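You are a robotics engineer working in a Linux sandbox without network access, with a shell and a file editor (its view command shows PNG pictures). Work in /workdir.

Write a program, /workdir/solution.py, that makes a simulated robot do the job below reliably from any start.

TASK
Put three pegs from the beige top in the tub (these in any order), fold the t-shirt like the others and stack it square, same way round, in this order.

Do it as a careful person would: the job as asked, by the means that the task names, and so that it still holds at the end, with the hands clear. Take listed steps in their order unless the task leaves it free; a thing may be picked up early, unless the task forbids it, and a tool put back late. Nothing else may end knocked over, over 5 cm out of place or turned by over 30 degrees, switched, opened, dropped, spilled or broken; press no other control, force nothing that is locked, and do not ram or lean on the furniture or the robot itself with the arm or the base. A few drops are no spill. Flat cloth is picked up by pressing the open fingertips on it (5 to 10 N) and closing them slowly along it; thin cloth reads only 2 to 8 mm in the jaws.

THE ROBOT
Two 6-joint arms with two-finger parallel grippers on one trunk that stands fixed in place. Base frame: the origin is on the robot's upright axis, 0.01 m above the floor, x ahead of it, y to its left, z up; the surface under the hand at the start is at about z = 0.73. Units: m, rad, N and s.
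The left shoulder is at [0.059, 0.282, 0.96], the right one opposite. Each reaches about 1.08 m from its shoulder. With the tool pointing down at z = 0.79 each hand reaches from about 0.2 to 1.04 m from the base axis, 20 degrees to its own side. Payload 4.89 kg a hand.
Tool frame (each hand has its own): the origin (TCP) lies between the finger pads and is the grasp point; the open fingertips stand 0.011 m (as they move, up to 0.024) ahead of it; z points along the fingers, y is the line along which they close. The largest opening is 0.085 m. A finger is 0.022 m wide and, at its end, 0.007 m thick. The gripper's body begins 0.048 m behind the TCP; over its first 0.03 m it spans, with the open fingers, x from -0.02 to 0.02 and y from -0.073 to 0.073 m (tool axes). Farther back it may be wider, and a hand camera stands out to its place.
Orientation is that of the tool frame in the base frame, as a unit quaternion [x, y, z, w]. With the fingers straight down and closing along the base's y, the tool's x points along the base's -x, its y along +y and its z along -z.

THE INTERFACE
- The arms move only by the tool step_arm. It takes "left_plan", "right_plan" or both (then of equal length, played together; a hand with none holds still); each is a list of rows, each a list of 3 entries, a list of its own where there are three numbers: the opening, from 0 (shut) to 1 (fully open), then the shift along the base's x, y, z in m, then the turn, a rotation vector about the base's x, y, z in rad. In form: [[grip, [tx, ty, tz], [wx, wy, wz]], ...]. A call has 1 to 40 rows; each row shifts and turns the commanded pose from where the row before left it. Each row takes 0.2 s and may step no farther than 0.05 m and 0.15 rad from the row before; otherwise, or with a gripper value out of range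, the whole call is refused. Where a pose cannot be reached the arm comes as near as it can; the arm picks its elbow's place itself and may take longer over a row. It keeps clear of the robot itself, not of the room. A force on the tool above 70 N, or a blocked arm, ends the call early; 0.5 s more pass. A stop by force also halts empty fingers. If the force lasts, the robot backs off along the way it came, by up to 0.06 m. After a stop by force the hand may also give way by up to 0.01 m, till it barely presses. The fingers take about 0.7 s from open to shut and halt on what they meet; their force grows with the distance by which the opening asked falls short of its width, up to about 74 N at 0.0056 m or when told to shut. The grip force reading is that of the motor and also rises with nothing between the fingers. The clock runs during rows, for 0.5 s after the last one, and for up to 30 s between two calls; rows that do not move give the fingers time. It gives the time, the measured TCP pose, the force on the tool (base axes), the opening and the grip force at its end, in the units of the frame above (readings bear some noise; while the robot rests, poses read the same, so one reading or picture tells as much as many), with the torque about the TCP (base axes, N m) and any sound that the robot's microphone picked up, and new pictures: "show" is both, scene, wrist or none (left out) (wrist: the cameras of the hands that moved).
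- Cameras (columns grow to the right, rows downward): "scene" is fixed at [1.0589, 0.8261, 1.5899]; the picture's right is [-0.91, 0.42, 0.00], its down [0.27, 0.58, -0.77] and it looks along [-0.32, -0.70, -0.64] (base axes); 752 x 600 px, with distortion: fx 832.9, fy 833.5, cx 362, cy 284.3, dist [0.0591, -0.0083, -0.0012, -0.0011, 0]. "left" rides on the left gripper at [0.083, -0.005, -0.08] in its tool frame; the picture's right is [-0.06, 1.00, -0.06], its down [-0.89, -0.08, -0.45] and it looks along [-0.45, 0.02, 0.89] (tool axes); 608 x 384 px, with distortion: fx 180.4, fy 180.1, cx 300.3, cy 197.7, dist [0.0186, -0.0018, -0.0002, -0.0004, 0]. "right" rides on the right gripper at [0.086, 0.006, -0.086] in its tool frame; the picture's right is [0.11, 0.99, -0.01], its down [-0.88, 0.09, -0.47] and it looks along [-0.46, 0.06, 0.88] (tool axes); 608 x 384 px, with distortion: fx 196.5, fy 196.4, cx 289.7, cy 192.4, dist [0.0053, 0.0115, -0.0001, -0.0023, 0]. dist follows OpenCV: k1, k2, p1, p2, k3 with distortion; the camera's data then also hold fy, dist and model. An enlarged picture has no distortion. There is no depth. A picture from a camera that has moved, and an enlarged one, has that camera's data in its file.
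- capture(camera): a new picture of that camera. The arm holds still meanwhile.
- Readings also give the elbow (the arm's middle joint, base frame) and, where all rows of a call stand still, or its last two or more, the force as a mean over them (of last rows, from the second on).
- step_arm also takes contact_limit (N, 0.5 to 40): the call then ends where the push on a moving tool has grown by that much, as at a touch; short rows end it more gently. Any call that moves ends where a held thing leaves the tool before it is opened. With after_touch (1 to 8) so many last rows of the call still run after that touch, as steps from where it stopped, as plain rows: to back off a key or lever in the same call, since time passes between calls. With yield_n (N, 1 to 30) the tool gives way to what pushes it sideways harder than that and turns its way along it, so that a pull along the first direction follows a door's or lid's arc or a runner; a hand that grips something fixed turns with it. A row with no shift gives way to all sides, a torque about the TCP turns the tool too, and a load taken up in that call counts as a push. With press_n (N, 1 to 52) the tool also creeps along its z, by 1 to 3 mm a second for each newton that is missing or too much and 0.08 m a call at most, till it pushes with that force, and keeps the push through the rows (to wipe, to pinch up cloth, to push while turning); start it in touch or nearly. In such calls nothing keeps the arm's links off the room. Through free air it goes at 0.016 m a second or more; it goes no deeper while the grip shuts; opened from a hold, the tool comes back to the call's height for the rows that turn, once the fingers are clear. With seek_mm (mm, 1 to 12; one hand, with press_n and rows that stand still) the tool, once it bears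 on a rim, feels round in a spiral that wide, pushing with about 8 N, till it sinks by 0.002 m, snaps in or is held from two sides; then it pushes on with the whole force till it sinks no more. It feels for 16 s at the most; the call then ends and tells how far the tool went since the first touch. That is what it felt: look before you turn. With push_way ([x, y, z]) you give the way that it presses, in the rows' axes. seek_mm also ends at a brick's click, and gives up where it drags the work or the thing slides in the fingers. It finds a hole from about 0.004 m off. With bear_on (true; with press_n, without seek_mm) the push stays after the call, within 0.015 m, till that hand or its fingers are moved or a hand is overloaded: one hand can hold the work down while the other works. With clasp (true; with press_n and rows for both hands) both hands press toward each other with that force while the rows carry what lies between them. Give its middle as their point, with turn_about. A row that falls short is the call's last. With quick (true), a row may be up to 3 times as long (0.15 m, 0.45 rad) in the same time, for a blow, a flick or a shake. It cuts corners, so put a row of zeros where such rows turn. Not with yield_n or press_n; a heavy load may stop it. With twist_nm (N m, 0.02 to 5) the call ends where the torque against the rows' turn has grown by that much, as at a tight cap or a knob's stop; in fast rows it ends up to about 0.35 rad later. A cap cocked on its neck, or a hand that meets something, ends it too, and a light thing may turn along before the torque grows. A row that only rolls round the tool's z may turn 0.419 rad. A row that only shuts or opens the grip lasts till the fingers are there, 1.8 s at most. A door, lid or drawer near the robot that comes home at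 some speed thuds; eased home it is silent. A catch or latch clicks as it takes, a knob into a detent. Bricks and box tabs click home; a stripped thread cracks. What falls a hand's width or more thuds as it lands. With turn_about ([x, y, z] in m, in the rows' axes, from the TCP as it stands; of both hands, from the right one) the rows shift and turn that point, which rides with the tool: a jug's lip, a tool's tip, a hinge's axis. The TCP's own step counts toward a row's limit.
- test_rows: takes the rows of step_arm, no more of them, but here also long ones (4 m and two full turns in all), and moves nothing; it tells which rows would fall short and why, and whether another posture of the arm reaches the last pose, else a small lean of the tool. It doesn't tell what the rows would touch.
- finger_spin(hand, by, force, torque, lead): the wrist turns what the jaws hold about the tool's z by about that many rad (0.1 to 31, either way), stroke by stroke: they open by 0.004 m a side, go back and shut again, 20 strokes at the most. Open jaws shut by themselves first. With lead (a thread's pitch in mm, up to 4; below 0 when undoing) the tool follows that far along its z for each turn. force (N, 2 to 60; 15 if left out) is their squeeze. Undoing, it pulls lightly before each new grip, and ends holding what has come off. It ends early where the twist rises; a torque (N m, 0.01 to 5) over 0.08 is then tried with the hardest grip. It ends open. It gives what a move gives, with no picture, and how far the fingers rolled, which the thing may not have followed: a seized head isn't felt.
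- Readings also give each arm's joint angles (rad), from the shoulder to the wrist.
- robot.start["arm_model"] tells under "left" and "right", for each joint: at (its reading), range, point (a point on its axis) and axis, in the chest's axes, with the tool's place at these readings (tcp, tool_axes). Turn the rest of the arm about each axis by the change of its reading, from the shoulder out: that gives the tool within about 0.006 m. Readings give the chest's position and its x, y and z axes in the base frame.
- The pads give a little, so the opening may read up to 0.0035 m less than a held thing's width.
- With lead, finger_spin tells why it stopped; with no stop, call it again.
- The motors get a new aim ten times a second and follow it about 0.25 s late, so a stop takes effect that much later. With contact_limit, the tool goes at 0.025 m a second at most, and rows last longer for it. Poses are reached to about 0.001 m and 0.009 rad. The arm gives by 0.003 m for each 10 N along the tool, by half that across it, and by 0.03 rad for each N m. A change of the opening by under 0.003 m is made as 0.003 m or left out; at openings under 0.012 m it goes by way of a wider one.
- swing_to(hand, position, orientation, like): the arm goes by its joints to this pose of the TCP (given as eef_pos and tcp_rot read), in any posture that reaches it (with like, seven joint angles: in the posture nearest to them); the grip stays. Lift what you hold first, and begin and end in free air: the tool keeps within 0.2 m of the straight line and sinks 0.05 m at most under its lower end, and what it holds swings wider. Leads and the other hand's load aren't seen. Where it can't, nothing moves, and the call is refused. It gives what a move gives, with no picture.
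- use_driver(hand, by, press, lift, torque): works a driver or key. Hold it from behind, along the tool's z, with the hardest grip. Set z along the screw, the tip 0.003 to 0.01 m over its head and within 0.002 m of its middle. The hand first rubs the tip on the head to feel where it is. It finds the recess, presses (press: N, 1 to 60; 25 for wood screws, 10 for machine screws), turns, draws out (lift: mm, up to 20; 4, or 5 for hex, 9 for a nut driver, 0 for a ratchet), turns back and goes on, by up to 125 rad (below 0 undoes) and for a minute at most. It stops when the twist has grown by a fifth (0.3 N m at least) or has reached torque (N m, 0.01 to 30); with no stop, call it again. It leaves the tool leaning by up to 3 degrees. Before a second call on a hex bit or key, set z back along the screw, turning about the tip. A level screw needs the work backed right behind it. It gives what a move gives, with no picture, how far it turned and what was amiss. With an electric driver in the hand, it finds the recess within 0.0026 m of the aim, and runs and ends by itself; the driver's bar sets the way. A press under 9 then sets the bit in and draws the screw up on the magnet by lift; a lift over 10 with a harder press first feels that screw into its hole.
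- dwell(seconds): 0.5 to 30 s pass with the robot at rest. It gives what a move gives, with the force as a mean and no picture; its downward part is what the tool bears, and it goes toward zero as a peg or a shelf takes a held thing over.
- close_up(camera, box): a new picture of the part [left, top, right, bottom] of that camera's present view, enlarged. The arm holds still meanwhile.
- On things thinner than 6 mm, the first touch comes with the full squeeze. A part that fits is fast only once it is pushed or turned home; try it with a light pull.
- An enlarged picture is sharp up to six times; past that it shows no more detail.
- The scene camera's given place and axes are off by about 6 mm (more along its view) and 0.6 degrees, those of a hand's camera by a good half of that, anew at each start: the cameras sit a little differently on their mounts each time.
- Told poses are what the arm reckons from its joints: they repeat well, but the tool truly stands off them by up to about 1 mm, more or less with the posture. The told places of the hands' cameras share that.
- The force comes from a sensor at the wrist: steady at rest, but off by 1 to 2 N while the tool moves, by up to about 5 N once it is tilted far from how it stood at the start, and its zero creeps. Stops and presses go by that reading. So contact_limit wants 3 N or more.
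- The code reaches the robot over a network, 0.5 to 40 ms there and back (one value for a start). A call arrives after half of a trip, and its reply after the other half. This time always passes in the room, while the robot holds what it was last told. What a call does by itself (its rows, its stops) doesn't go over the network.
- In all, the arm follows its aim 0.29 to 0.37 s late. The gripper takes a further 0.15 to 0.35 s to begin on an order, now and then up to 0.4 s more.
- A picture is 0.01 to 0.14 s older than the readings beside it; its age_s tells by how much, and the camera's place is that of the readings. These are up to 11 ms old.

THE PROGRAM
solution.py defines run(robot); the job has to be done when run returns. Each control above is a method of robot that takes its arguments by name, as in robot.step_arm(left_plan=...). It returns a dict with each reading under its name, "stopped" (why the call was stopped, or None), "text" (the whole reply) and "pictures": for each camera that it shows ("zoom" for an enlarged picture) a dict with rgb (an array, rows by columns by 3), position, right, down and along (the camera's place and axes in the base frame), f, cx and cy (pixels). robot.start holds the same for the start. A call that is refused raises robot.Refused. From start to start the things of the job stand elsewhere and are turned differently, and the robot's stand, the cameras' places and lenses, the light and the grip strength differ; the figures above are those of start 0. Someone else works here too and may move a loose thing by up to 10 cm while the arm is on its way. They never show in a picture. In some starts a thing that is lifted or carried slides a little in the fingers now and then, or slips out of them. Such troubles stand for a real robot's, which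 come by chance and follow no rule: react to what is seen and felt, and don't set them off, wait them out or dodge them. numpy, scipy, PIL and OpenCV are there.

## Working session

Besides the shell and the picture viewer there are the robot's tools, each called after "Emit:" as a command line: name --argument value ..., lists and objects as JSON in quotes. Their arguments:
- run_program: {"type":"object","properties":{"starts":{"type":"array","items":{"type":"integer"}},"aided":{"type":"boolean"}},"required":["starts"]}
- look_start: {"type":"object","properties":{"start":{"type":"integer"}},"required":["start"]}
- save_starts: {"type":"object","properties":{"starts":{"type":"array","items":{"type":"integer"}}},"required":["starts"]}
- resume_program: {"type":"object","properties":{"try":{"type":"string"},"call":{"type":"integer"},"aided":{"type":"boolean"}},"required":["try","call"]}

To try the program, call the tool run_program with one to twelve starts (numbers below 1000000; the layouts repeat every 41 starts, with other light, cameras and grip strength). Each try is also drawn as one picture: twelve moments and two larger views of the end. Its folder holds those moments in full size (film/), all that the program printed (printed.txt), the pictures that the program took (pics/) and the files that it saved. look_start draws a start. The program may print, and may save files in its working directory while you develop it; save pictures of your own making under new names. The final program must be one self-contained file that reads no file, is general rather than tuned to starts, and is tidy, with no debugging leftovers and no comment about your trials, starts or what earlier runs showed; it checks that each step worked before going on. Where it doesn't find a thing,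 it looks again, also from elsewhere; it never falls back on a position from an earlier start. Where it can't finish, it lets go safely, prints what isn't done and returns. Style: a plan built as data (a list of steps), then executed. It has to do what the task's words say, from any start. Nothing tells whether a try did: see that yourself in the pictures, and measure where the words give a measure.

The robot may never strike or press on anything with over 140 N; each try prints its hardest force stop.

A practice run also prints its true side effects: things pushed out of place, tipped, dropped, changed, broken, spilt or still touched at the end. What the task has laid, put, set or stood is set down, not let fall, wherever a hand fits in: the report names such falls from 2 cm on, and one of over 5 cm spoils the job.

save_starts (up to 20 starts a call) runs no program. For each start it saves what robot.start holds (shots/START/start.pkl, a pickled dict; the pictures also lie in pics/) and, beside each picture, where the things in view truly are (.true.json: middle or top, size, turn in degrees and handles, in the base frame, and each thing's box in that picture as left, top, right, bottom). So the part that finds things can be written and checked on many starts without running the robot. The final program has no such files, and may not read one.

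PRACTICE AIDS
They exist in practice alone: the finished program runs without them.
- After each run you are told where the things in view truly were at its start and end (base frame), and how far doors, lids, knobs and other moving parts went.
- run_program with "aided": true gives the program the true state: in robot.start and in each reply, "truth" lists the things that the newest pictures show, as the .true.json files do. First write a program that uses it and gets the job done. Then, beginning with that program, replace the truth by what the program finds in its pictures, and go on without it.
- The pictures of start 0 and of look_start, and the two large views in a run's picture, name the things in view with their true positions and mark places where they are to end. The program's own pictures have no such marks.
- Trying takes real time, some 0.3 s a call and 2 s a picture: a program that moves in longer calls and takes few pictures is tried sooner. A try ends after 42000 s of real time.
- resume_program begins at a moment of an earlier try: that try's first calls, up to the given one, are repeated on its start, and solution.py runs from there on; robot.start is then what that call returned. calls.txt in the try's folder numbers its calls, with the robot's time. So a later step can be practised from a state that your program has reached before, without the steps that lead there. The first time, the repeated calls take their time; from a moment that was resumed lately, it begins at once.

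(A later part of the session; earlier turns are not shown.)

```bash
cd /workdir && cat src/c_arms.py src/d_job.py
```

```text
# ---------------------------------------------------------------- the arms

class Arms:
    """Moves the hands through poses and takes pictures with their cameras."""

    def __init__(self, robot):
        self.robot, self.reading = robot, robot.start
        self.asked_gap = {hand: min(self.gap(hand), OPEN) for hand in HANDS}
        self.mounts = {hand: Mount(self.raw_picture(hand), *self.tool(hand)) for hand in HANDS}

    def tool(self, hand):
        return (np.array(self.reading[hand + "_eef_pos"]),
                Rotation.from_quat(self.reading[hand + "_tcp_rot"]))

    def pose(self, hand):
        return pose_of(*self.tool(hand))

    def gap(self, hand):
        return self.reading[hand + "_finger_gap"]

    def raw_picture(self, hand):
        return self.robot.capture(camera=hand)["pictures"][hand]

    def picture(self, hand, around=None, z=None):
        """What a hand's camera sees, enlarged round some points if they are given."""
        mount = self.mounts[hand]
        if around is None:
            return mount.corrected(self.raw_picture(hand))
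        tcp, rotation = self.tool(hand)
        points = np.column_stack([around, np.full(len(around), z)])
        rays = (rotation.inv().apply(points - tcp) - mount.place) @ mount.axes.T
        pixels = mount.lens["f"] * rays[:, :2] / rays[:, 2:] + [mount.lens["cx"], mount.lens["cy"]]
        full = np.array([mount.columns, mount.rows])
        share = max(((np.ptp(pixels, axis=0) + 24) / full).max(), 0.25)
        if share > 0.85:
            return mount.corrected(self.raw_picture(hand))
        low = np.clip((pixels.min(0) + pixels.max(0) - share * full) / 2, 0, (1 - share) * full)
        box = [int(edge) for edge in (*low, *(low + share * full))]
        return mount.corrected(self.robot.close_up(camera=hand, box=box)["pictures"]["zoom"])

    def _play(self, rows, **options):
        """Plays rows of any number; gives the reason if they were stopped."""
        for first in range(0, len(next(iter(rows.values()))), 40):
            plans = {hand + "_plan": rows[hand][first:first + 40] for hand in rows}
            self.reading = self.robot.step_arm(**plans, **options)
            if self.reading["stopped"]:
                return self.reading["stopped"]
        return None

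    def _row(self, hand, shift=(0, 0, 0), turn=(0, 0, 0)):
        return [float(np.clip(self.asked_gap[hand] / OPEN, 0, 1)),
                [float(x) for x in shift], [float(x) for x in turn]]

    def follow(self, paths, speed=0.22, gap=None, **options):
        """Takes each hand through its poses, the hands keeping step with each other."""
        if gap is not None:
            self.asked_gap.update({hand: gap for hand in paths})
        tracks = {hand: [self.pose(hand)] for hand in paths}
        for goals in zip(*paths.values()):
            legs = [goal - tracks[hand][-1] for hand, goal in zip(paths, goals)]
            count = max(max(length(leg[:3]) / (speed * ROW_TIME), (abs(leg[3]) + length(leg[4:])) / 0.145)
                        for leg in legs)
            for hand, goal in zip(paths, goals):
                tracks[hand].extend(np.linspace(tracks[hand][-1], goal, int(count) + 2)[1:])
        rows = {hand: [self._row(hand, tcp_of(b) - tcp_of(a), (attitude(b) * attitude(a).inv()).as_rotvec())
                       for a, b in zip(track, track[1:])] for hand, track in tracks.items()}
        return self._play(rows, **options)

    def move(self, hand, *poses, **options):
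        return self.follow({hand: poses}, **options)

    def set_jaws(self, hands, gap):
        self.asked_gap.update({hand: gap for hand in hands})
        self._play({hand: [self._row(hand)] for hand in hands})

    def press_and_shut(self, hands, force, settle=5, drift=None):
        """Presses the open fingertips down and shuts them slowly along the cloth."""
        rows = {}
        for hand in hands:
            rows[hand] = [self._row(hand)] * settle
            gaps = np.linspace(self.asked_gap[hand], 0, int(self.asked_gap[hand] / 0.006) + 2)[1:]
            across = np.append(heading(self.pose(hand)[3]), 0)
            for index, gap in enumerate(gaps):
                self.asked_gap[hand] = gap
                shift = 0.0012 * (-1) ** index * across if drift is None else np.append(drift, 0) / len(gaps)
                rows[hand].append(self._row(hand, shift))
            rows[hand] += [self._row(hand)] * 2
        self._play(rows, press_n=force, push_way=[0, 0, -1])

    def travel(self, hand, pose, clear_z, gap=None):
        """Takes one hand to a pose by a way no lower than clear_z, the other standing aside."""
        self.park(OTHER[hand], clear_z)
        return self._hop(hand, pose, clear_z, gap)

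    def park(self, hand, clear_z):
        rest = make_pose((0.5, {"left": 0.46, "right": -0.4}[hand]), 1.06, -SIDE[hand] * 0.8)
        if length(self.pose(hand)[:3] - rest[:3]) > 0.02:
            self._hop(hand, rest, clear_z, None)

    def _hop(self, hand, pose, clear_z, gap):
        ends = (self.pose(hand), pose)
        raised = [leaned(hand, shifted(end, z=clear_z - end[2])) for end in ends if end[2] < clear_z - 0.005]
        return self.move(hand, *raised, pose, gap=gap)

    def viewpoint(self, points, z, hands=HANDS, above=None, yaws=None, lowest=0.2):
        """The hand and pose from which all points show, as nearly from above as can be."""
        above = np.mean(points, 0) if above is None else above
        targets = np.column_stack([points, np.full(len(points), z)])
        best = (np.inf, None, None)
        for hand in hands:
            mount = self.mounts[hand]
            toward = Frame(above, bearing(above - shoulder(hand)[:2]))
            back, aside, height = (grid.ravel() for grid in np.meshgrid(
                np.arange(-0.03, 0.31, 0.03), [-0.05, 0, 0.05], np.arange(lowest, 0.58, 0.035)))
            eyes = np.column_stack([toward.at(-back, aside), z + height])
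            price = 2 * np.hypot(back, aside) / height + height
            now = self.pose(hand)
            for yaw, out, over in product(np.radians(np.arange(-120, 121, 30)) if yaws is None else yaws,
                                          (-0.15, 0, 0.15, 0.3, 0.45), (-0.17, 0, 0.17)):
                lean = out * toward.u + over * toward.v
                tool = attitude(make_pose((0, 0), 0, yaw, lean)).as_matrix()
                tips = eyes + tool @ ([0, 0, TIP] - mount.place)
                hidden = ~mount.shows((targets - eyes[:, None]) @ tool @ mount.axes.T, 10)
                cost = (price + 3 * hidden.sum(1) + 0.2 * np.linalg.norm(tips - now[:3], axis=1)
                        + 0.03 * abs(yaw - now[3]) + 0.1 * length(lean))
                cost[(stretch(hand, tips, tool[:, 2]) > STRETCH - 0.01) | (tips[:, 2] < z + 0.085)] = np.inf
                if cost.min() < best[0]:
                    tip = tips[cost.argmin()]
                    best = (cost.min(), hand, make_pose(tip, tip[2], yaw, lean))
        if best[1] is None:
            raise Trouble("no hand can get a view of the work")
        return best[1:]


# ---------------------------------------------------------------- the job

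PILE_HEIGHT = 0.036
K = dict(hem_in=0.012, hem_gap=0.024, drag_h=0.18, slide=0.035, cuff_f=0.6, cuff_in=0.016, cuff_gap=0.024,
         side_end=0.0, side_h=0.075, side_roll=0.6, half_mode="v", half_gap=0.03, half_h=0.1,
         bite=0.03, lay_lean=0.9)


class Job:
    def __init__(self, robot):
        self.arms = Arms(robot)
        self.z = 0.74           # the table's height, until it has been felt
        self.table = None       # origin on the near edge, u across the table
        self.shirt_at = None
        self.tub = None
        self.pile = None
        self.back = None        # the shirt lying face down: origin at the collar, u to the hem

    # ------------------------------------------------------------ looking

    def travel(self, hand, pose, gap=None):
        return self.arms.travel(hand, pose, self.z + 0.09, gap)

    def view(self, hand, points, height, zoom=True):
        z, centre = self.z + height, (points.min(0) + points.max(0)) / 2
        picture = self.arms.picture(hand, points if zoom else None, z)
        half = np.ptp(points, axis=0).max() / 2 + 0.1
        return TopView(picture, self.arms.mounts[hand], centre, z, half, table=self.table)

    def look(self, points, height=0.003, zoom=True, **wishes):
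        """A top view of the region round the points, taken from above them."""
        hand, pose = self.arms.viewpoint(points, self.z + height, **wishes)
        self.travel(hand, pose)
        return self.view(hand, points, height, zoom)

    def find(self, thing, points, height=0.003, **wishes):
        """Looks till a thing shows whole: first where it is expected, then round about."""
        middle = points.mean(0)
        elsewhere = [Frame(middle, 0).box(-0.2, 0.2, y - 0.25, y + 0.25) for y in (0, 0.2, -0.2)]
        for attempt in range(6):
            view = self.look(points, height, zoom=attempt == 0, **wishes)
            blob = getattr(view, thing)()
            if view.whole(blob):
                return view, blob
            wishes = {}
            if blob is not None:
                box = bounding_box(view.xy[blob], 0.0)
                u, v = box.length / 2 + 0.05, box.width / 2 + 0.05
                points = box.frame.box(-u, u, -v, v)
            elif elsewhere:
                points = elsewhere.pop(0)
        raise Trouble(f"the {thing} cannot be seen")

    def find_tub(self, near):
        view, blob = self.find("tub", Frame(near, self.table.yaw).box(-0.1, 0.1, -0.1, 0.1), 0.03)
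        self.tub = fit_box(view.outline(blob), self.tub.frame.yaw if self.tub else self.table.yaw)

    def find_pile(self, near):
        region = Frame(near, self.table.yaw).box(-0.14, 0.14, -0.14, 0.14)
        self.pile = fit_pile(*self.find("pile", region, PILE_HEIGHT - 0.006, hands=("right",)))

    def survey(self):
        """Finds the table's edge and height, trues the cameras and finds tub and pile."""
        ahead = Frame((0.83, self.arms.pose("right")[1] + 0.08), 0)
        view, blob = self.find("shirt", ahead.box(-0.26, 0.24, -0.3, 0.3))
        self.shirt_at = view.xy[blob].mean(0)
        hem = np.array([view.xy[blob][:, 0].min(), self.shirt_at[1]])
        for rise in (0.3, 0.38, 0.45):
            view = self.look(Frame(hem, 0).box(-0.14, 0.08, -0.25, 0.25), 0, zoom=False,
                             above=hem + [0.04, 0], lowest=rise)
            edge = find_table_edge(view, hem + [0.06, 0])
            if edge:
                break
        else:
            raise Trouble("the table's edge cannot be seen")
        self.table = edge
        self.feel_table()
        for hand in HANDS:
            self.true_camera(hand)
        view = self.look(self.table.box(-0.06, 0.06, -0.25, 0.25), 0, zoom=False, above=self.table.at(0.04, 0))
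        self.table = find_table_edge(view, self.table.at(0.1, 0)) or self.table
        self.find_pile(self.shirt_at - 0.32 * self.table.v)
        self.find_tub(self.shirt_at + 0.29 * self.table.v)

    def feel_table(self):
        view = self.look(self.table.box(0, 0.2, 0, 0.36), zoom=False)
        bare = view.on_table & (np.abs(view.warm) < 0.12) & (np.abs(view.cool) < 0.12) & (view.light > -0.6)
        room = ndimage.distance_transform_edt(view.morph(bare, cv2.MORPH_CLOSE, 0.003)) * view.cell
        detour = np.linalg.norm(view.xy - self.table.at(0.05, 0.2), axis=-1)
        spot = view.xy[np.unravel_index(np.argmax(np.minimum(room, 0.045) - 0.1 * detour), room.shape)]
        hand, pose = self.handiest(lambda hand: make_pose(spot, self.z + 0.035, 0))
        self.travel(hand, pose, gap=0.0)
        if not self.arms.move(hand, shifted(pose, z=-0.07), speed=0.02, contact_limit=4):
            raise Trouble("the table was not felt")
        self.z = self.arms.pose(hand)[2] - 0.001

    def true_camera(self, hand):
        centre = self.table.at(0.1, 0.08 if hand == "left" else -0.02)
        region = Frame(centre, self.table.yaw).box(-0.07, 0.07, -0.11, 0.11)
        pictures = []
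        for yaw, lowest in ((-1.6, 0.24), (-0.5, 0.38), (0.5, 0.2), (1.6, 0.3)):
            self.travel(*self.arms.viewpoint(region, self.z, (hand,), yaws=[yaw * SIDE[hand]], lowest=lowest))
            pictures.append(self.arms.raw_picture(hand))
        self.arms.mounts[hand].calibrate(pictures, centre, self.z + 0.005, self.table)

    @staticmethod
    def handiest(pose_for):
        """The hand that has to stretch least for its pose, and that pose."""
        return min(((hand, pose_for(hand)) for hand in HANDS), key=lambda pair: pose_stretch(*pair))

    # ------------------------------------------------------------ pegs

    def loose_pegs(self, wide=False):
        v = self.table.local(self.tub.frame.origin)[1]
        region = self.table.box(0, 0.42, v - 0.4, v + 0.17) if wide else self.table.box(0, 0.3, v - 0.22, v + 0.14)
        view = self.look(region, 0.008, zoom=False)
        return [peg for peg in find_pegs(view, self.tub) if self.table.local(peg.centre)[1] < v + 0.22]

    def stow_pegs(self):
        slots = [0.021, 0.0, -0.021]
        for _ in range(9):
            if not slots:
                break
            pegs = self.loose_pegs() or self.loose_pegs(wide=True)
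            if not pegs:
                break
            peg = max(pegs, key=lambda peg: length(peg.centre - self.tub.frame.origin))
            hand = min(HANDS, key=lambda hand: max(length(place - shoulder(hand)[:2])
                                                   for place in (peg.centre, self.tub.frame.origin)))
            if self.take_peg(hand, peg) and self.lay_peg(hand, slots[0]):
                slots.pop(0)
        if slots:
            raise Trouble("not all three pegs are in the tub")

    def peg_pose(self, hand, xy, height, yaw):
        yaw = nearest_turn(yaw, -SIDE[hand] * 0.9)
        pose = leaned(hand, make_pose(xy, self.z + 0.1, yaw), heading(yaw), most=0.3)
        pose[2] = self.z + height + 0.011 * np.sin(length(pose[4:]))
        return leaned(hand, pose)

    def take_peg(self, hand, peg):
        for _ in range(3):
            over = leaned(hand, shifted(self.peg_pose(hand, peg.centre, 0, peg.yaw), z=0.09))
            self.travel(hand, over, gap=0.026)
            view = self.view(hand, Frame(*peg).box(-0.06, 0.06, -0.08, 0.08), 0.008)
            seen = min(find_pegs(view, self.tub), key=lambda bar: length(bar.centre - peg.centre), default=None)
            if seen is None:
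                return False
            peg, strayed = seen, length(seen.centre - peg.centre)
            if strayed < 0.008:
                break
        grasp = self.peg_pose(hand, peg.centre, 0.003, peg.yaw)
        self.arms.move(hand, shifted(grasp, z=0.038))
        self.arms.move(hand, grasp, speed=0.025, contact_limit=6)
        if self.arms.pose(hand)[2] < grasp[2] + 0.005:
            self.arms.set_jaws([hand], 0.007)
        self.arms.move(hand, leaned(hand, shifted(grasp, z=0.09)), speed=0.12)
        return self.holds_peg(hand)

    def holds_peg(self, hand):
        return 0.0075 < self.arms.gap(hand) < 0.02 and self.arms.reading[hand + "_grip_force"] > 3

    def lay_peg(self, hand, slot):
        for _ in range(3):
            tub = self.tub.frame
            rest = self.peg_pose(hand, tub.at(slot, 0), 0.008, tub.yaw + np.pi / 2)
            self.travel(hand, leaned(hand, shifted(rest, z=0.16)))
            view = self.view(hand, tub.box(-0.1, 0.1, -0.1, 0.1), 0.03, zoom=False)
            blob = view.tub()
            if view.whole(blob):
                self.tub = fit_box(view.outline(blob), tub.yaw)
            else:
                self.find_tub(tub.origin)
            if length(self.tub.frame.origin - tub.origin) < 0.006:
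                break
        if not self.holds_peg(hand):
            return False
        self.arms.move(hand, leaned(hand, shifted(rest, z=0.035)))
        self.arms.move(hand, rest, speed=0.025, contact_limit=4)
        self.arms.set_jaws([hand], 0.019)
        self.arms.move(hand, leaned(hand, shifted(rest, z=0.09)), speed=0.12)
        return True

    # ------------------------------------------------------------ cloth

    def pinch_pose(self, hand, xy, closing, near_yaw=0.0, height=0.004):
        """Fingertips level on the cloth, the jaws closing along a bearing."""
        yaw = nearest_turn(closing + np.pi / 2, near_yaw)
        pose = leaned(hand, make_pose(xy, self.z + height, yaw), heading(yaw), span=STRETCH - 0.012)
        return shifted(pose, z=0.011 * np.sin(length(pose[4:])))

    def pinch(self, poses, gap, force=6, **how):
        """Takes up cloth with each hand at its pose; tells whether all hold some."""
        if len(poses) == 1:
            self.travel(*[(hand, shifted(pose, z=0.006)) for hand, pose in poses.items()][0], gap=gap)
        else:
            self.arms.follow({hand: [leaned(hand, shifted(pose, z=0.08)), shifted(pose, z=0.006)]
                              for hand, pose in poses.items()}, gap=gap)
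        self.arms.press_and_shut(list(poses), force, **how)
        return self.holds_cloth(*poses)

    def holds_cloth(self, *hands):
        return all(self.arms.gap(hand) > 0.0007 for hand in hands)

    def let_go(self, hands, slide=(0.0, 0.0), gap=0.016):
        """Opens the jaws, slides them off the cloth's edge, which uncurls it, and rises."""
        self.arms.set_jaws(hands, gap)
        paths = {}
        for hand in hands:
            off = leaned(hand, shifted(self.arms.pose(hand), slide))
            paths[hand] = [off, leaned(hand, shifted(off, z=0.06), most=1.0)]
        self.arms.follow(paths, speed=0.12)

    def look_at_front(self):
        view, blob = self.find("shirt", Frame(self.shirt_at, self.table.yaw).box(-0.22, 0.2, -0.24, 0.24),
                               above=self.shirt_at - 0.1 * self.table.u)
        self.shirt_at = view.xy[blob].mean(0)
        return view, blob, fit_shirt(view, blob, self.table.yaw + np.pi, lower_only=True)

    def lane(self):
        """Where to lay the turned shirt: between pile and tub, near both arms."""
        pile = self.pile.frame.box(-self.pile.length / 2, self.pile.length / 2,
                                   -self.pile.width / 2, self.pile.width / 2)
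        rightmost = self.table.local(pile)[:, 1].max() + CUFF_TOP[1] + 0.02
        leftmost = self.table.local(self.tub.frame.origin)[1] - 0.06 - CUFF_BOTTOM[1] - 0.005
        v = leftmost if leftmost > rightmost else (leftmost + rightmost) / 2
        return Frame(self.table.at(0, v), self.table.yaw)

    def turn_over(self):
        view, blob, front = self.look_at_front()
        spread = HALF_BODY - 0.02
        edge = front.local(view.outline(blob))
        poses = {}
        for hand in HANDS:
            v = -SIDE[hand] * spread
            hem = edge[np.abs(edge[:, 1] - v) < 0.01, 0].max()
            poses[hand] = self.pinch_pose(hand, front.at(hem - K["hem_in"], v), front.yaw, -SIDE[hand] * np.pi / 2)
        for hand in HANDS:
            self.arms.park(hand, self.z + 0.09)
        if not self.pinch(poses, K["hem_gap"]):
            raise Trouble("the hem was not caught")
        lane = self.lane()

        def through(stations, speed):
            return self.arms.follow({hand: [leaned(hand, make_pose(
                lane.at(u, SIDE[hand] * spread), self.z + height, lane.yaw - SIDE[hand] * np.pi / 2))
                for u, height in stations] for hand in HANDS}, speed=speed)

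        end = 0.335
        while not all(reaches(hand, leaned(hand, make_pose(lane.at(end + K["slide"], SIDE[hand] * spread),
                                                           self.z + 0.02, 0))) for hand in HANDS):
            end -= 0.005
        h = K["drag_h"]
        through([(0.08, 0.15), (0.05, 0.3), (-0.08, 0.37), (-0.07, h + 0.02)], 0.2)
        through([(0.05, h), (0.18, h * 0.62), (end - 0.03, 0.03), (end, 0.016)], 0.15)
        self.let_go(HANDS, K["slide"] * lane.u)
        self.back = Frame(lane.at(end + 0.02 - SHIRT_LENGTH, 0), lane.yaw)
        view, blob = self.find("shirt", self.back.world(OUTLINE * [1.15, 1.1] - [0.03, 0]))
        self.back = fit_shirt(view, blob, lane.yaw)

    def fold_side(self, side):
        back = self.back
        cuff = CUFF_TOP + K["cuff_f"] * (CUFF_BOTTOM - CUFF_TOP)
        view, blob = self.find("shirt", back.world(OUTLINE * [1.15, 1.1] - [0.03, 0]))
        edge = back.local(view.outline(blob)) * [1, side]
        out = edge[np.abs(edge[:, 0] - cuff[0]) < 0.003, 1].max() - K["cuff_in"]
        end = 2 * self.pile.width / 2 - out + 0.025 + K["side_end"]
        inward = -side * back.v

        def landing(hand):
            return make_pose(back.at(cuff[0], side * end), self.z + 0.02, back.yaw, -K["side_roll"] * inward)

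        hand = min(HANDS, key=lambda hand: max(pose_stretch(hand, landing(hand)), pose_stretch(
            hand, make_pose(back.at(cuff[0], side * out), self.z, 0))))
        start = self.pinch_pose(hand, back.at(cuff[0], side * out), back.yaw + np.pi / 2)
        if not self.pinch({hand: start}, K["cuff_gap"]):
            raise Trouble("the sleeve was not caught")
        self.arc(hand, start, landing(hand), K["side_h"])
        self.let_go([hand], K["slide"] * inward)

    def arc(self, hand, start, end, height, speed=0.14):
        angles = np.linspace(0, np.pi, 9)[1:]
        return self.arms.move(hand, *[leaned(hand, shifted(start + (end - start) * (1 - np.cos(a)) / 2,
                                                           z=height * np.sin(a))) for a in angles], speed=speed)

    def fold_half(self):
        view, blob = self.find("shirt", self.back.box(-0.03, 0.39, -0.12, 0.12), 0.01, above=self.back.at(0.25, 0))
        strip = fit_box(view.outline(blob), self.back.yaw)
        back = self.back = Frame(strip.frame.at(-strip.length / 2, 0), strip.frame.yaw)
        spot = back.at(strip.length - 0.016, 0)
        hand, _ = self.handiest(lambda hand: make_pose(spot, self.z, 0))
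        if K["half_mode"] == "v":
            start = self.pinch_pose(hand, spot, back.yaw + np.pi / 2, height=0.008)
        else:
            start = self.pinch_pose(hand, spot, back.yaw, -SIDE[hand] * np.pi / 2, height=0.008)
        if not self.pinch({hand: start}, K["half_gap"], settle=6):
            raise Trouble("the hem was not caught")
        self.arc(hand, start, make_pose(back.at(0.045, 0), self.z + 0.03, start[3], 0.7 * back.u), K["half_h"])
        self.let_go([hand], -K["slide"] * back.u, gap=max(0.016, K["half_gap"] * 0.8))

    def stack(self):
        self.find_pile(self.pile.frame.origin)
        view, blob = self.find("shirt", self.back.box(-0.04, 0.24, -0.12, 0.12), 0.015, above=self.back.at(0.14, 0))
        packet = fit_box(view.outline(blob), self.back.yaw)
        hand, pile, frame = "right", self.pile.frame, packet.frame
        gap = K["bite"] + 0.015
        start = self.pinch_pose(hand, frame.at(packet.length / 2 - K["bite"] + gap / 2, 0), frame.yaw, np.pi / 2, 0.014)
        if not self.pinch({hand: start}, gap, force=8, settle=8):
            raise Trouble("the folded shirt was not caught")
        top = self.z + PILE_HEIGHT
        fold = -packet.length / 2

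        def at(u, height, lean):
            return leaned(hand, make_pose(pile.at(u, 0), top + height, pile.yaw + np.pi / 2, lean * pile.u))

        self.arms.move(hand, leaned(hand, shifted(start, -0.03 * frame.u, 0.1)),
                       leaned(hand, shifted(start, -0.1 * frame.u, 0.24)), speed=0.14)
        self.arms.move(hand, at(0.125, 0.21, 0), at(0.125, 0.15, 0), speed=0.16)
        self.arms.move(hand, at(0.03, 0.125, 0.3), speed=0.1)
        self.arms.move(hand, at(fold + 0.05, 0.07, 0.7 * K["lay_lean"]), at(fold + 0.02, 0.02, K["lay_lean"]), speed=0.1)
        self.let_go([hand], -0.05 * pile.u, gap=0.03)
        self.look(pile.box(-0.13, 0.13, -0.12, 0.12), 0.05, hands=(hand,), lowest=0.3)


PLAN = [
    ("look the table over", Job.survey, ()),
    ("put the three pegs in the tub", Job.stow_pegs, ()),
    ("turn the shirt face down", Job.turn_over, ()),
    ("fold the left side in", Job.fold_side, (1,)),
    ("fold the right side in", Job.fold_side, (-1,)),
    ("fold the hem up to the collar", Job.fold_half, ()),
    ("stack the shirt on the pile", Job.stack, ()),
]


def run(robot):
    job = Job(robot)
    for index, (_, step, arguments) in enumerate(PLAN):
        try:
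            step(job, *arguments)
        except (Trouble, robot.Refused) as trouble:
            print(f"Stopped: {trouble}. Not done: {'; '.join(name for name, _, _ in PLAN[index:])}.")
            break
    for hand in HANDS:
        job.arms.park(hand, job.z + 0.15)
```

```bash
cd /workdir && cat build.py dev/hooks.py sheet.py mont.py tr.py; ls runs runs/006*
```

```text
import sys,pickle,glob
# build.py final | build.py "variants dict by start" [snap] [extra files]
src=''.join(open(f).read() for f in sorted(glob.glob('/workdir/src/*.py')))
if sys.argv[1]!='final':
    V=eval(sys.argv[1]); V2={pickle.load(open(f'/workdir/shots/{i}/start.pkl','rb'))['pictures']['scene']['f']:v for i,v in V.items()}
    assert len(V2)==len(V)
    src+=f'\nVARIANTS={V2!r}\nSNAP={len(sys.argv)>2 and sys.argv[2]=="1"}\n'+open('/workdir/dev/hooks.py').read()+''.join(open(f).read() for f in sys.argv[3:])
open('/workdir/solution.py','w').write(src); compile(src,'solution.py','exec')


# ---- development hooks
import time as _time, pickle as _pickle, sys as _sys, traceback as _tb
_run = run
class _Spy:
    def __init__(s, robot):
        s.r = robot; s.start = robot.start; s.Refused = robot.Refused; s.n = 0; s.t0 = _time.time(); s.log = open('log.txt', 'w', buffering=1); s.truth = None; s.k = 0
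    def note(s, *a): print(*a, file=s.log)
    def where(s):
        return '/'.join(f.name for f in _tb.extract_stack() if hasattr(Job, f.name) and f.name not in ('travel', '__init__'))
    def __getattr__(s, name):
        def call(**k):
            w = s.where()
            cloth = name == 'step_arm' and not w.startswith(('survey', 'stow')) and 'look' not in w and w and (any(0 < k[p][-1][0] < .2 or k[p][-1][0] == 0 for p in k if p.endswith('_plan')))
            L = getattr(s.r, name)(**k); s.n += 1
            if L.get('truth'): s.truth = L['truth']
            if name == 'step_arm':
                s.note(f"[{s.n}] {w} t={L['clock']:.1f} w={_time.time()-s.t0:.0f}", *[f"| {h[0]} {L[h+'_eef_pos']} F{L[h+'_contact_force']} g{L[h+'_finger_gap']} {L[h+'_grip_force']}" for h in HANDS if h+'_plan' in k], (L['stopped'] or '')[:150])
                if SNAP and not w.startswith(('survey', 'stow')) and 'look' not in w and any(k[p][-1][0] == 0 and L[p[:-5]+'_finger_gap'] > .0005 for p in k if p.endswith('_plan')):
                    p = s.r.capture(camera='scene')['pictures']['scene']; s.n += 1
                    cv2.imwrite(f's{s.n:03d}_{w.split("/")[0]}.jpg', p['rgb'][:, :, ::-1])
            return L
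        return call
_view = Job.view
def _view2(self, hand, points, height, zoom=True):
    v = _view(self, hand, points, height, zoom); s = self.arms.robot
    im = v.rgb[:, :, ::-1].copy(); im[~v.seen] //= 2
    name = f'v{s.n:03d}_{s.where().split("/")[0]}'
    cv2.imwrite(name + '.jpg', im, [1, 93])
    _pickle.dump(dict(corner=v.corner, z=v.z, eye=v.eye, hand=hand, truth=s.truth, err={h: self.arms.mounts[h].error for h in HANDS}, z0=self.z,
        **{k: (f.origin, f.yaw) for k, f in (('table', self.table), ('back', self.back), ('pile', self.pile and self.pile.frame), ('tub', self.tub and self.tub.frame)) if f}), open(name + '.pkl', 'wb'))
    s.note('   view', name, hand, np.round(v.eye, 3))
    return v
Job.view = _view2
def run(robot):
    spy = _Spy(robot)
    K.update(VARIANTS.get(robot.start['pictures']['scene']['f'], {})) if 'K' in globals() else 0
    globals()['note'] = spy.note
    jobs = []; init = Job.__init__
    def init2(self, r): init(self, r); jobs.append(self)
    Job.__init__ = init2
    try: _run(spy)
    finally:
        j = jobs[0]
        spy.note('z', j.z, 'table', j.table and (j.table.origin, j.table.yaw), 'pile', j.pile and (j.pile.frame.origin, j.pile.frame.yaw, j.pile[1:]), 'err', {h: np.round(j.arms.mounts[h].error*1000, 1) for h in HANDS})
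import sys,glob,cv2,numpy as np,os,pickle
# sheet.py run scale [starts] : one row per start with the cloth views
run,sc=sys.argv[1],float(sys.argv[2]); only=sys.argv[3:]
skip=int(os.environ.get('SKIP',0)); last=int(os.environ.get('LAST',99)); mx=int(os.environ.get('MAX',99))
rows=[]
for d in sorted(glob.glob(f'runs/{run}_*'),key=lambda d:int(d.split('start')[1].split('_')[0])):
    st=d.split('start')[1]
    if only and st not in only: continue
    ims=[]
    fs=[f for f in sorted(glob.glob(d+'/v*.jpg')) if 'survey' not in f and 'stow' not in f and os.environ.get('PAT','') in f]
    for f in fs[skip:][-last:][:mx]:
        im=cv2.imread(f); im=im[85:-85,85:-85]
        im=cv2.resize(im,None,fx=sc,fy=sc,interpolation=cv2.INTER_AREA if sc<1 else cv2.INTER_CUBIC)
        cv2.putText(im,st+' '+os.path.basename(f)[1:11],(2,11),0,.38,(0,0,0),1); ims.append(im)
    if not ims: continue
    H=max(i.shape[0] for i in ims)
    rows.append(np.hstack([np.pad(i,((0,H-i.shape[0]),(0,2),(0,0))) for i in ims]))
per=int(os.environ.get('PER',1))
W=max(r.shape[1] for r in rows);H=max(r.shape[0] for r in rows)
rows=[np.pad(r,((0,H-r.shape[0]+2),(0,W-r.shape[1]),(0,0))) for r in rows]
while len(rows)%per: rows.append(rows[0]*0)
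M=np.vstack([np.hstack(rows[i:i+per]) for i in range(0,len(rows),per)]);print(M.shape)
cv2.imwrite('pics/m0.png',M)
import sys,cv2,numpy as np,os
# usage: mont.py out cols scale files...
out,cols,sc=sys.argv[1],int(sys.argv[2]),float(sys.argv[3])
ims=[]
for f in sys.argv[4:]:
    crop=None
    if '@' in f: f,c=f.split('@'); crop=[int(x) for x in c.split(',')]
    im=cv2.imread(f)
    if crop: im=im[crop[1]:crop[3],crop[0]:crop[2]]
    im=cv2.resize(im,None,fx=sc,fy=sc,interpolation=cv2.INTER_AREA if sc<1 else cv2.INTER_CUBIC)
    parts=f.split('/')
    cv2.putText(im,(parts[1][:3]+parts[1][9:].rjust(4)+' ' if parts[0]=='runs' else '')+os.path.basename(f)[:-4],(4,14),0,.45,(0,255,255),1); ims.append(im)
H=max(i.shape[0] for i in ims);W=max(i.shape[1] for i in ims)
rows=(len(ims)+cols-1)//cols
M=np.zeros((rows*H,cols*W,3),np.uint8)
for k,i in enumerate(ims): M[k//cols*H:k//cols*H+i.shape[0],k%cols*W:k%cols*W+i.shape[1]]=i
cv2.imwrite(out,M)
import json,numpy as np,pickle
import sys
for i in map(int,sys.argv[1:]):
    T={}
    pegs=[]
    for c in ['scene','left','right']:
        for t in json.load(open(f'shots/{i}/pics/000_{c}.true.json'))['things']:
            if t['name']=='peg':
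                if not any(p['centre']==t['centre'] for p in pegs): pegs.append(t)
            else: T[t['name']]=t
    s=pickle.load(open(f'shots/{i}/start.pkl','rb'))
    print('==',i,[k for k in T if k not in('tub','shirt tub','striped t-shirt','folded blue t-shirt','folded green t-shirt')], s['left_eef_pos'],s['right_eef_pos'])
    print(' pegs',[(p['centre'][:2],p['yaw'],p['tilt']) for p in pegs],pegs[0]['size'],pegs[0]['foot_top_z'])
    t=T.get('tub') or T['shirt tub'];print(' tub',t.get('centre',t.get('top')),t['size'],t['yaw'])
    t=T['striped t-shirt'];c=np.array(t['own_corners']);n=np.array(t['neck']);m=(c[0]+c[1])/2
    print(' shirt',t['own_corners'],t['neck'],t['lies_open'],t['top_z'])
    for k in ['folded blue t-shirt','folded green t-shirt']:
        if k in T:
            t=T[k];c=np.array(t['corners']);print('  ',k[7:11],t['centre'],np.round([np.linalg.norm(c[j]-c[(j+1)%4]) for j in range(4)],3),round(np.degrees(np.arctan2(*(c[2]+c[3]-c[0]-c[1])[[1,0]]))),t['top_z'])
runs:
002_start2
004_start125
004_start2
004_start43
004_start84
005_start0
005_start1
005_start10
005_start13
005_start14
005_start18
005_start4
005_start5
005_start6
005_start7
005_start8
005_start9
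006_start13
006_start2
006_start43
006_start7

runs/006_start13:
calls.txt
film
film.png
log.txt
pics
printed.txt
s085_turn_over.jpg
s087_turn_over.jpg
s089_turn_over.jpg
s099_fold_side.jpg
s101_fold_side.jpg
s108_fold_side.jpg
s110_fold_side.jpg
s119_fold_half.jpg
s121_fold_half.jpg
s130_stack.jpg
s132_stack.jpg
s134_stack.jpg
s136_stack.jpg
s138_stack.jpg
solution.py
v005_survey.jpg
v005_survey.pkl
v007_survey.jpg
v007_survey.pkl
v009_survey.jpg
v009_survey.pkl
v031_survey.jpg
v031_survey.pkl
v033_survey.jpg
v033_survey.pkl
v035_survey.jpg
v035_survey.pkl
v037_stow_pegs.jpg
v037_stow_pegs.pkl
v040_stow_pegs.jpg
v040_stow_pegs.pkl
v046_stow_pegs.jpg
v046_stow_pegs.pkl
v052_stow_pegs.jpg
v052_stow_pegs.pkl
v054_stow_pegs.jpg
v054_stow_pegs.pkl
v060_stow_pegs.jpg
v060_stow_pegs.pkl
v066_stow_pegs.jpg
v066_stow_pegs.pkl
v068_stow_pegs.jpg
v068_stow_pegs.pkl
v074_stow_pegs.jpg
v074_stow_pegs.pkl
v081_turn_over.jpg
v081_turn_over.pkl
v094_turn_over.jpg
v094_turn_over.pkl
v096_fold_side.jpg
v096_fold_side.pkl
v105_fold_side.jpg
v105_fold_side.pkl
v114_fold_half.jpg
v114_fold_half.pkl
v116_fold_half.jpg
v116_fold_half.pkl
v125_stack.jpg
v125_stack.pkl
v127_stack.jpg
v127_stack.pkl
v142_stack.jpg
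v142_stack.pkl

runs/006_start2:
calls.txt
film
film.png
log.txt
pics
printed.txt
s089_turn_over.jpg
s091_turn_over.jpg
s093_turn_over.jpg
s104_fold_side.jpg
s106_fold_side.jpg
s115_fold_side.jpg
s117_fold_side.jpg
s124_fold_half.jpg
s126_fold_half.jpg
s137_stack.jpg
s139_stack.jpg
s141_stack.jpg
s143_stack.jpg
s145_stack.jpg
solution.py
v005_survey.jpg
v005_survey.pkl
v007_survey.jpg
v007_survey.pkl
v009_survey.jpg
v009_survey.pkl
v012_survey.jpg
v012_survey.pkl
v033_survey.jpg
v033_survey.pkl
v035_survey.jpg
v035_survey.pkl
v038_survey.jpg
v038_survey.pkl
v040_stow_pegs.jpg
v040_stow_pegs.pkl
v042_stow_pegs.jpg
v042_stow_pegs.pkl
v048_stow_pegs.jpg
v048_stow_pegs.pkl
v054_stow_pegs.jpg
v054_stow_pegs.pkl
v056_stow_pegs.jpg
v056_stow_pegs.pkl
v062_stow_pegs.jpg
v062_stow_pegs.pkl
v068_stow_pegs.jpg
v068_stow_pegs.pkl
v070_stow_pegs.jpg
v070_stow_pegs.pkl
v072_stow_pegs.jpg
v072_stow_pegs.pkl
v078_stow_pegs.jpg
v078_stow_pegs.pkl
v085_turn_over.jpg
v085_turn_over.pkl
v098_turn_over.jpg
v098_turn_over.pkl
v100_fold_side.jpg
v100_fold_side.pkl
v111_fold_side.jpg
v111_fold_side.pkl
v121_fold_half.jpg
v121_fold_half.pkl
v130_stack.jpg
v130_stack.pkl
v133_stack.jpg
v133_stack.pkl
v149_stack.jpg
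v149_stack.pkl

runs/006_start43:
calls.txt
film
film.png
log.txt
pics
printed.txt
s085_turn_over.jpg
s087_turn_over.jpg
s089_turn_over.jpg
s099_fold_side.jpg
s101_fold_side.jpg
s108_fold_side.jpg
s110_fold_side.jpg
s118_fold_half.jpg
s120_fold_half.jpg
s130_stack.jpg
s132_stack.jpg
s134_stack.jpg
s136_stack.jpg
s138_stack.jpg
solution.py
v005_survey.jpg
v005_survey.pkl
v007_survey.jpg
v007_survey.pkl
v010_survey.jpg
v010_survey.pkl
v031_survey.jpg
v031_survey.pkl
v033_survey.jpg
v033_survey.pkl
v036_survey.jpg
v036_survey.pkl
v038_stow_pegs.jpg
v038_stow_pegs.pkl
v040_stow_pegs.jpg
v040_stow_pegs.pkl
v046_stow_pegs.jpg
v046_stow_pegs.pkl
v052_stow_pegs.jpg
v052_stow_pegs.pkl
v054_stow_pegs.jpg
v054_stow_pegs.pkl
v060_stow_pegs.jpg
v060_stow_pegs.pkl
v066_stow_pegs.jpg
v066_stow_pegs.pkl
v068_stow_pegs.jpg
v068_stow_pegs.pkl
v074_stow_pegs.jpg
v074_stow_pegs.pkl
v081_turn_over.jpg
v081_turn_over.pkl
v094_turn_over.jpg
v094_turn_over.pkl
v096_fold_side.jpg
v096_fold_side.pkl
v105_fold_side.jpg
v105_fold_side.pkl
v114_fold_half.jpg
v114_fold_half.pkl
v125_stack.jpg
v125_stack.pkl
v127_stack.jpg
v127_stack.pkl
v142_stack.jpg
v142_stack.pkl

runs/006_start7:
calls.txt
film
film.png
log.txt
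pics
printed.txt
s083_turn_over.jpg
s085_turn_over.jpg
s087_turn_over.jpg
s097_fold_side.jpg
s099_fold_side.jpg
s106_fold_side.jpg
s108_fold_side.jpg
s115_fold_half.jpg
s117_fold_half.jpg
s126_stack.jpg
s128_stack.jpg
s130_stack.jpg
s132_stack.jpg
s134_stack.jpg
solution.py
v005_survey.jpg
v005_survey.pkl
v007_survey.jpg
v007_survey.pkl
v009_survey.jpg
v009_survey.pkl
v031_survey.jpg
v031_survey.pkl
v033_survey.jpg
v033_survey.pkl
v035_survey.jpg
v035_survey.pkl
v037_stow_pegs.jpg
v037_stow_pegs.pkl
v039_stow_pegs.jpg
v039_stow_pegs.pkl
v045_stow_pegs.jpg
v045_stow_pegs.pkl
v051_stow_pegs.jpg
v051_stow_pegs.pkl
v053_stow_pegs.jpg
v053_stow_pegs.pkl
v059_stow_pegs.jpg
v059_stow_pegs.pkl
v065_stow_pegs.jpg
v065_stow_pegs.pkl
v067_stow_pegs.jpg
v067_stow_pegs.pkl
v073_stow_pegs.jpg
v073_stow_pegs.pkl
v079_turn_over.jpg
v079_turn_over.pkl
v092_turn_over.jpg
v092_turn_over.pkl
v094_fold_side.jpg
v094_fold_side.pkl
v103_fold_side.jpg
v103_fold_side.pkl
v112_fold_half.jpg
v112_fold_half.pkl
v121_stack.jpg
v121_stack.pkl
v123_stack.jpg
v123_stack.pkl
v138_stack.jpg
v138_stack.pkl
```

```bash
cd /workdir && rm -f pics/m0.png && python3 sheet.py 006 0.55 && cat runs/006_start43/log.txt | cut -c1-200 | tail -75; cat runs/006_start43/printed.txt | tail -20
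```

```text
(1320, 2266, 3)
[56] stow_pegs/take_peg t=84.9 w=74 | l [0.7353, 0.2948, 0.766] F[-0.3, 0.3, 0.3] g0.0259 0.0 
[57] stow_pegs/take_peg t=86.3 w=75 | l [0.7353, 0.2948, 0.766] F[-0.2, 0.1, 0.2] g0.0121 23.7 
[58] stow_pegs/take_peg t=87.7 w=76 | l [0.736, 0.2941, 0.855] F[0.1, -0.1, -0.3] g0.0121 24.1 
[59] stow_pegs/lay_peg t=90.0 w=78 | l [0.8492, 0.2395, 0.9308] F[-0.1, -0.1, -0.4] g0.0121 23.5 
   view v060_stow_pegs left [0.829 0.318 1.011]
[61] stow_pegs/lay_peg t=91.2 w=80 | l [0.8489, 0.2382, 0.8057] F[-0.3, -0.1, 0.4] g0.0121 23.5 
[62] stow_pegs/lay_peg t=93.9 w=82 | l [0.8493, 0.2388, 0.7716] F[0.2, -0.5, 0.6] g0.0121 24.0 stopped in row 8 (left hand): the force on the tool changed by as much as was asked; the commanded pose n
[63] stow_pegs/lay_peg t=94.9 w=83 | l [0.8493, 0.2389, 0.7716] F[0.3, -0.2, 0.5] g0.0187 0.0 
[64] stow_pegs/lay_peg t=97.1 w=84 | l [0.8476, 0.2378, 0.8597] F[0.5, 0.2, -0.3] g0.0187 0.0 
[65] stow_pegs/loose_pegs/look t=99.4 w=85 | l [0.763, 0.1213, 1.1339] F[0.6, 0.4, -0.4] g0.0187 0.1 
   view v066_stow_pegs left [0.762 0.187 1.227]
[67] stow_pegs/take_peg t=101.8 w=87 | l [0.7527, 0.1128, 0.8533] F[0.0, 0.0, 0.0] g0.0259 0.1 
   view v068_stow_pegs left [0.788 0.185 0.933]
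[69] stow_pegs/take_peg t=103.0 w=88 | l [0.7548, 0.1143, 0.8025] F[-0.1, -0.1, 0.8] g0.0259 0.1 
[70] stow_pegs/take_peg t=105.2 w=89 | l [0.7552, 0.1145, 0.7657] F[-0.1, 0.2, 0.1] g0.0259 0.1 
[71] stow_pegs/take_peg t=106.6 w=90 | l [0.7552, 0.1145, 0.7658] F[-0.1, 0.4, 0.4] g0.0121 23.7 
[72] stow_pegs/take_peg t=108.0 w=91 | l [0.7543, 0.1139, 0.8555] F[0.2, 0.3, -0.7] g0.0121 23.9 
[73] stow_pegs/lay_peg t=109.6 w=93 | l [0.8293, 0.2324, 0.9305] F[-0.6, -0.3, -0.3] g0.0121 23.9 
   view v074_stow_pegs left [0.81  0.311 1.011]
[75] stow_pegs/lay_peg t=110.9 w=94 | l [0.829, 0.2321, 0.8057] F[0.2, 0.3, 0.4] g0.0121 23.6 
[76] stow_pegs/lay_peg t=113.1 w=96 | l [0.8295, 0.2324, 0.7714] F[-0.5, 0.1, 3.0] g0.0121 23.4 
[77] stow_pegs/lay_peg t=114.3 w=97 | l [0.8296, 0.2324, 0.7713] F[0.0, -0.2, 3.1] g0.0187 0.0 
[78] stow_pegs/lay_peg t=115.7 w=98 | l [0.8289, 0.2317, 0.8598] F[0.2, 0.2, -0.6] g0.0187 0.2 
[79] turn_over/look_at_front/find/look t=118.5 w=100 | l [0.4995, 0.4609, 1.0819] F[0.2, -0.3, -0.2] g0.0187 0.0 
[80] turn_over/look_at_front/find/look t=122.8 w=102 | r [0.7111, -0.1551, 1.1978] F[0.0, 0.4, 0.4] g0.0851 0.0 
   view v081_turn_over right [ 0.716 -0.089  1.281]
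[82] turn_over t=127.3 w=105 | r [0.5005, -0.4001, 1.0832] F[0.7, 0.3, 0.2] g0.0851 0.0 
[83] turn_over/pinch t=130.7 w=107 | l [0.6613, 0.019, 0.7731] F[0.3, 0.1, 0.2] g0.0239 0.2 | r [0.7042, -0.2061, 0.7731] F[0.2, 0.2, 0.1] g0.0236 0.2 
[84] turn_over/pinch t=133.7 w=126 | l [0.662, 0.0182, 0.7658] F[0.5, 1.1, 6.1] g0.0016 51.4 | r [0.7053, -0.2056, 0.7657] F[0.3, -0.7, 5.8] g0.0016 52.5 
[86] turn_over t=137.9 w=149 | l [0.5503, 0.0834, 0.959] F[-0.3, 0.2, -0.2] g0.0016 51.9 | r [0.5735, -0.1456, 0.9594] F[0.5, 0.3, 0.2] g0.0016 52.2 
[88] turn_over t=142.2 w=174 | l [0.9519, 0.1258, 0.7782] F[0.0, -0.2, 0.2] g0.0016 51.9 | r [0.9737, -0.1051, 0.778] F[0.3, -0.6, -0.3] g0.0016 52.4 
[90] turn_over/let_go t=143.5 w=181 | l [0.9519, 0.1259, 0.7782] F[0.0, -0.4, -0.2] g0.0157 0.1 | r [0.9734, -0.1051, 0.7778] F[0.2, -0.4, -0.5] g0.0157 0.1 
[91] turn_over/let_go t=145.1 w=185 | l [0.9836, 0.1309, 0.8374] F[0.4, -0.1, -0.7] g0.0157 0.1 | r [1.0056, -0.1024, 0.8366] F[0.9, -0.5, -0.7] g0.0157 0.0 
[92] turn_over/find/look t=149.8 w=187 | l [0.5004, 0.4591, 1.0839] F[0.4, -0.2, -0.9] g0.0157 0.1 
[93] turn_over/find/look t=153.0 w=189 | r [0.712, 0.06, 1.2018] F[0.6, -0.3, -1.5] g0.0157 0.1 
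   view v094_turn_over right [ 0.725 -0.007  1.283]
[95] fold_side/find/look t=154.4 w=191 | r [0.6967, 0.0434, 1.1985] F[0.7, 0.0, -0.6] g0.0157 0.0 
   view v096_fold_side right [ 0.72  -0.017  1.282]
[97] fold_side/pinch t=158.7 w=195 | r [0.7431, 0.1554, 0.7731] F[0.4, 0.1, 0.5] g0.0236 0.1 
[98] fold_side/pinch t=161.7 w=221 | r [0.7445, 0.156, 0.7659] F[-1.5, 0.2, 7.1] g0.0023 51.8 
[100] fold_side/arc t=165.5 w=274 | r [0.7628, -0.0245, 0.7751] F[-0.4, 0.4, 0.9] g0.002 51.5 
[102] fold_side/let_go t=166.7 w=286 | r [0.7629, -0.0246, 0.7753] F[-0.3, 0.6, 0.5] g0.016 0.1 
[103] fold_side/let_go t=168.3 w=292 | r [0.7674, -0.0592, 0.8355] F[-0.6, 1.1, 0.2] g0.016 0.0 
[104] fold_side/find/look t=172.2 w=295 | r [0.7082, -0.0925, 1.1987] F[0.5, 0.3, 0.3] g0.016 0.0 
   view v105_fold_side right [ 0.714 -0.027  1.282]
[106] fold_side/pinch t=175.9 w=298 | r [0.781, -0.1753, 0.7734] F[0.3, 0.0, 0.2] g0.0239 0.1 
[107] fold_side/pinch t=178.9 w=319 | r [0.7828, -0.1752, 0.7661] F[-1.2, -0.1, 6.2] g0.0023 52.3 
[109] fold_side/arc t=181.9 w=344 | r [0.7638, -0.0274, 0.7759] F[0.6, -0.8, -1.0] g0.002 51.9 
[111] fold_side/let_go t=183.2 w=353 | r [0.7638, -0.0276, 0.7756] F[0.6, -1.2, -0.8] g0.016 0.0 
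[112] fold_side/let_go t=184.8 w=362 | r [0.7598, 0.0078, 0.8361] F[0.9, -0.7, -1.2] g0.016 0.0 
[113] fold_half/find/look t=189.0 w=366 | r [0.8401, -0.0885, 0.96] F[0.1, 0.3, 0.2] g0.016 0.0 
   view v114_fold_half right [ 0.845 -0.023  1.043]
[115] fold_half/pinch t=193.3 w=369 | r [0.4993, -0.4005, 1.0819] F[0.4, 0.5, -0.1] g0.016 0.1 
[116] fold_half/pinch t=197.5 w=373 | l [0.9571, -0.0003, 0.7794] F[0.3, -0.6, 0.5] g0.0599 0.0 
[117] fold_half/pinch t=202.5 w=398 | l [0.9591, -0.0003, 0.7679] F[0.2, -0.7, 5.6] g0.0043 12.6 
[119] fold_half/arc t=206.9 w=428 | l [0.6628, -0.0303, 0.7825] F[1.1, -0.8, 0.8] g0.0043 11.8 
[121] fold_half/let_go t=208.5 w=442 | l [0.6628, -0.0302, 0.7827] F[1.2, -1.0, 0.1] g0.0481 0.0 
[122] fold_half/let_go t=211.0 w=456 | l [0.6276, -0.0337, 0.8427] F[1.0, -1.0, -0.4] g0.0481 0.0 
[123] stack/find_pile/find/look t=214.2 w=458 | l [0.4996, 0.4596, 1.082] F[0.0, -0.6, -0.9] g0.0481 0.1 
[124] stack/find_pile/find/look t=217.2 w=460 | r [0.8212, -0.284, 1.0173] F[0.6, -0.2, -0.3] g0.016 0.1 
   view v125_stack right [ 0.81  -0.349  1.1  ]
[126] stack/find/look t=220.4 w=462 | r [0.7818, 0.0495, 0.9663] F[0.5, 0.5, -0.2] g0.016 0.0 
   view v127_stack right [ 0.777 -0.016  1.05 ]
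[128] stack/pinch t=223.1 w=469 | r [0.7524, -0.022, 0.7823] F[0.3, 0.3, 0.0] g0.0553 0.1 
[129] stack/pinch t=227.7 w=518 | r [0.7524, -0.0213, 0.7709] F[-0.5, 1.3, 9.2] g0.0085 18.3 
[131] stack t=230.3 w=546 | r [0.653, -0.0391, 1.0117] F[0.6, 0.4, -0.8] g0.0079 16.4 
[133] stack t=234.1 w=585 | r [0.93, -0.3625, 0.9494] F[-0.1, 0.1, 0.2] g0.0079 15.9 
[135] stack t=235.8 w=611 | r [0.8288, -0.3544, 0.9216] F[0.9, -0.4, -1.5] g0.0079 15.9 
[137] stack t=237.9 w=652 | r [0.7393, -0.3448, 0.8102] F[1.3, -1.6, -2.0] g0.0079 16.0 
[139] stack/let_go t=239.2 w=667 | r [0.7401, -0.3453, 0.8102] F[1.1, -1.6, -1.8] g0.0301 0.1 
[140] stack/let_go t=241.0 w=676 | r [0.6896, -0.3408, 0.8697] F[0.6, -1.7, -2.3] g0.0301 0.0 
[141] stack/look t=243.2 w=677 | r [0.808, -0.2837, 1.0292] F[0.1, -0.1, -0.3] g0.0301 0.0 
   view v142_stack right [ 0.808 -0.348  1.114]
[143]  t=245.4 w=679 | r [0.4995, -0.4, 1.0831] F[0.5, 0.5, -0.3] g0.0301 0.1 
z 0.73950022999793 table (array([ 0.63738347, -0.06893233]), 0.10471975511965978) pile (array([ 0.80569023, -0.35173354]), -0.08837686761622487, (np.float64(0.167684789699157), np.float64(0.1555803150
```

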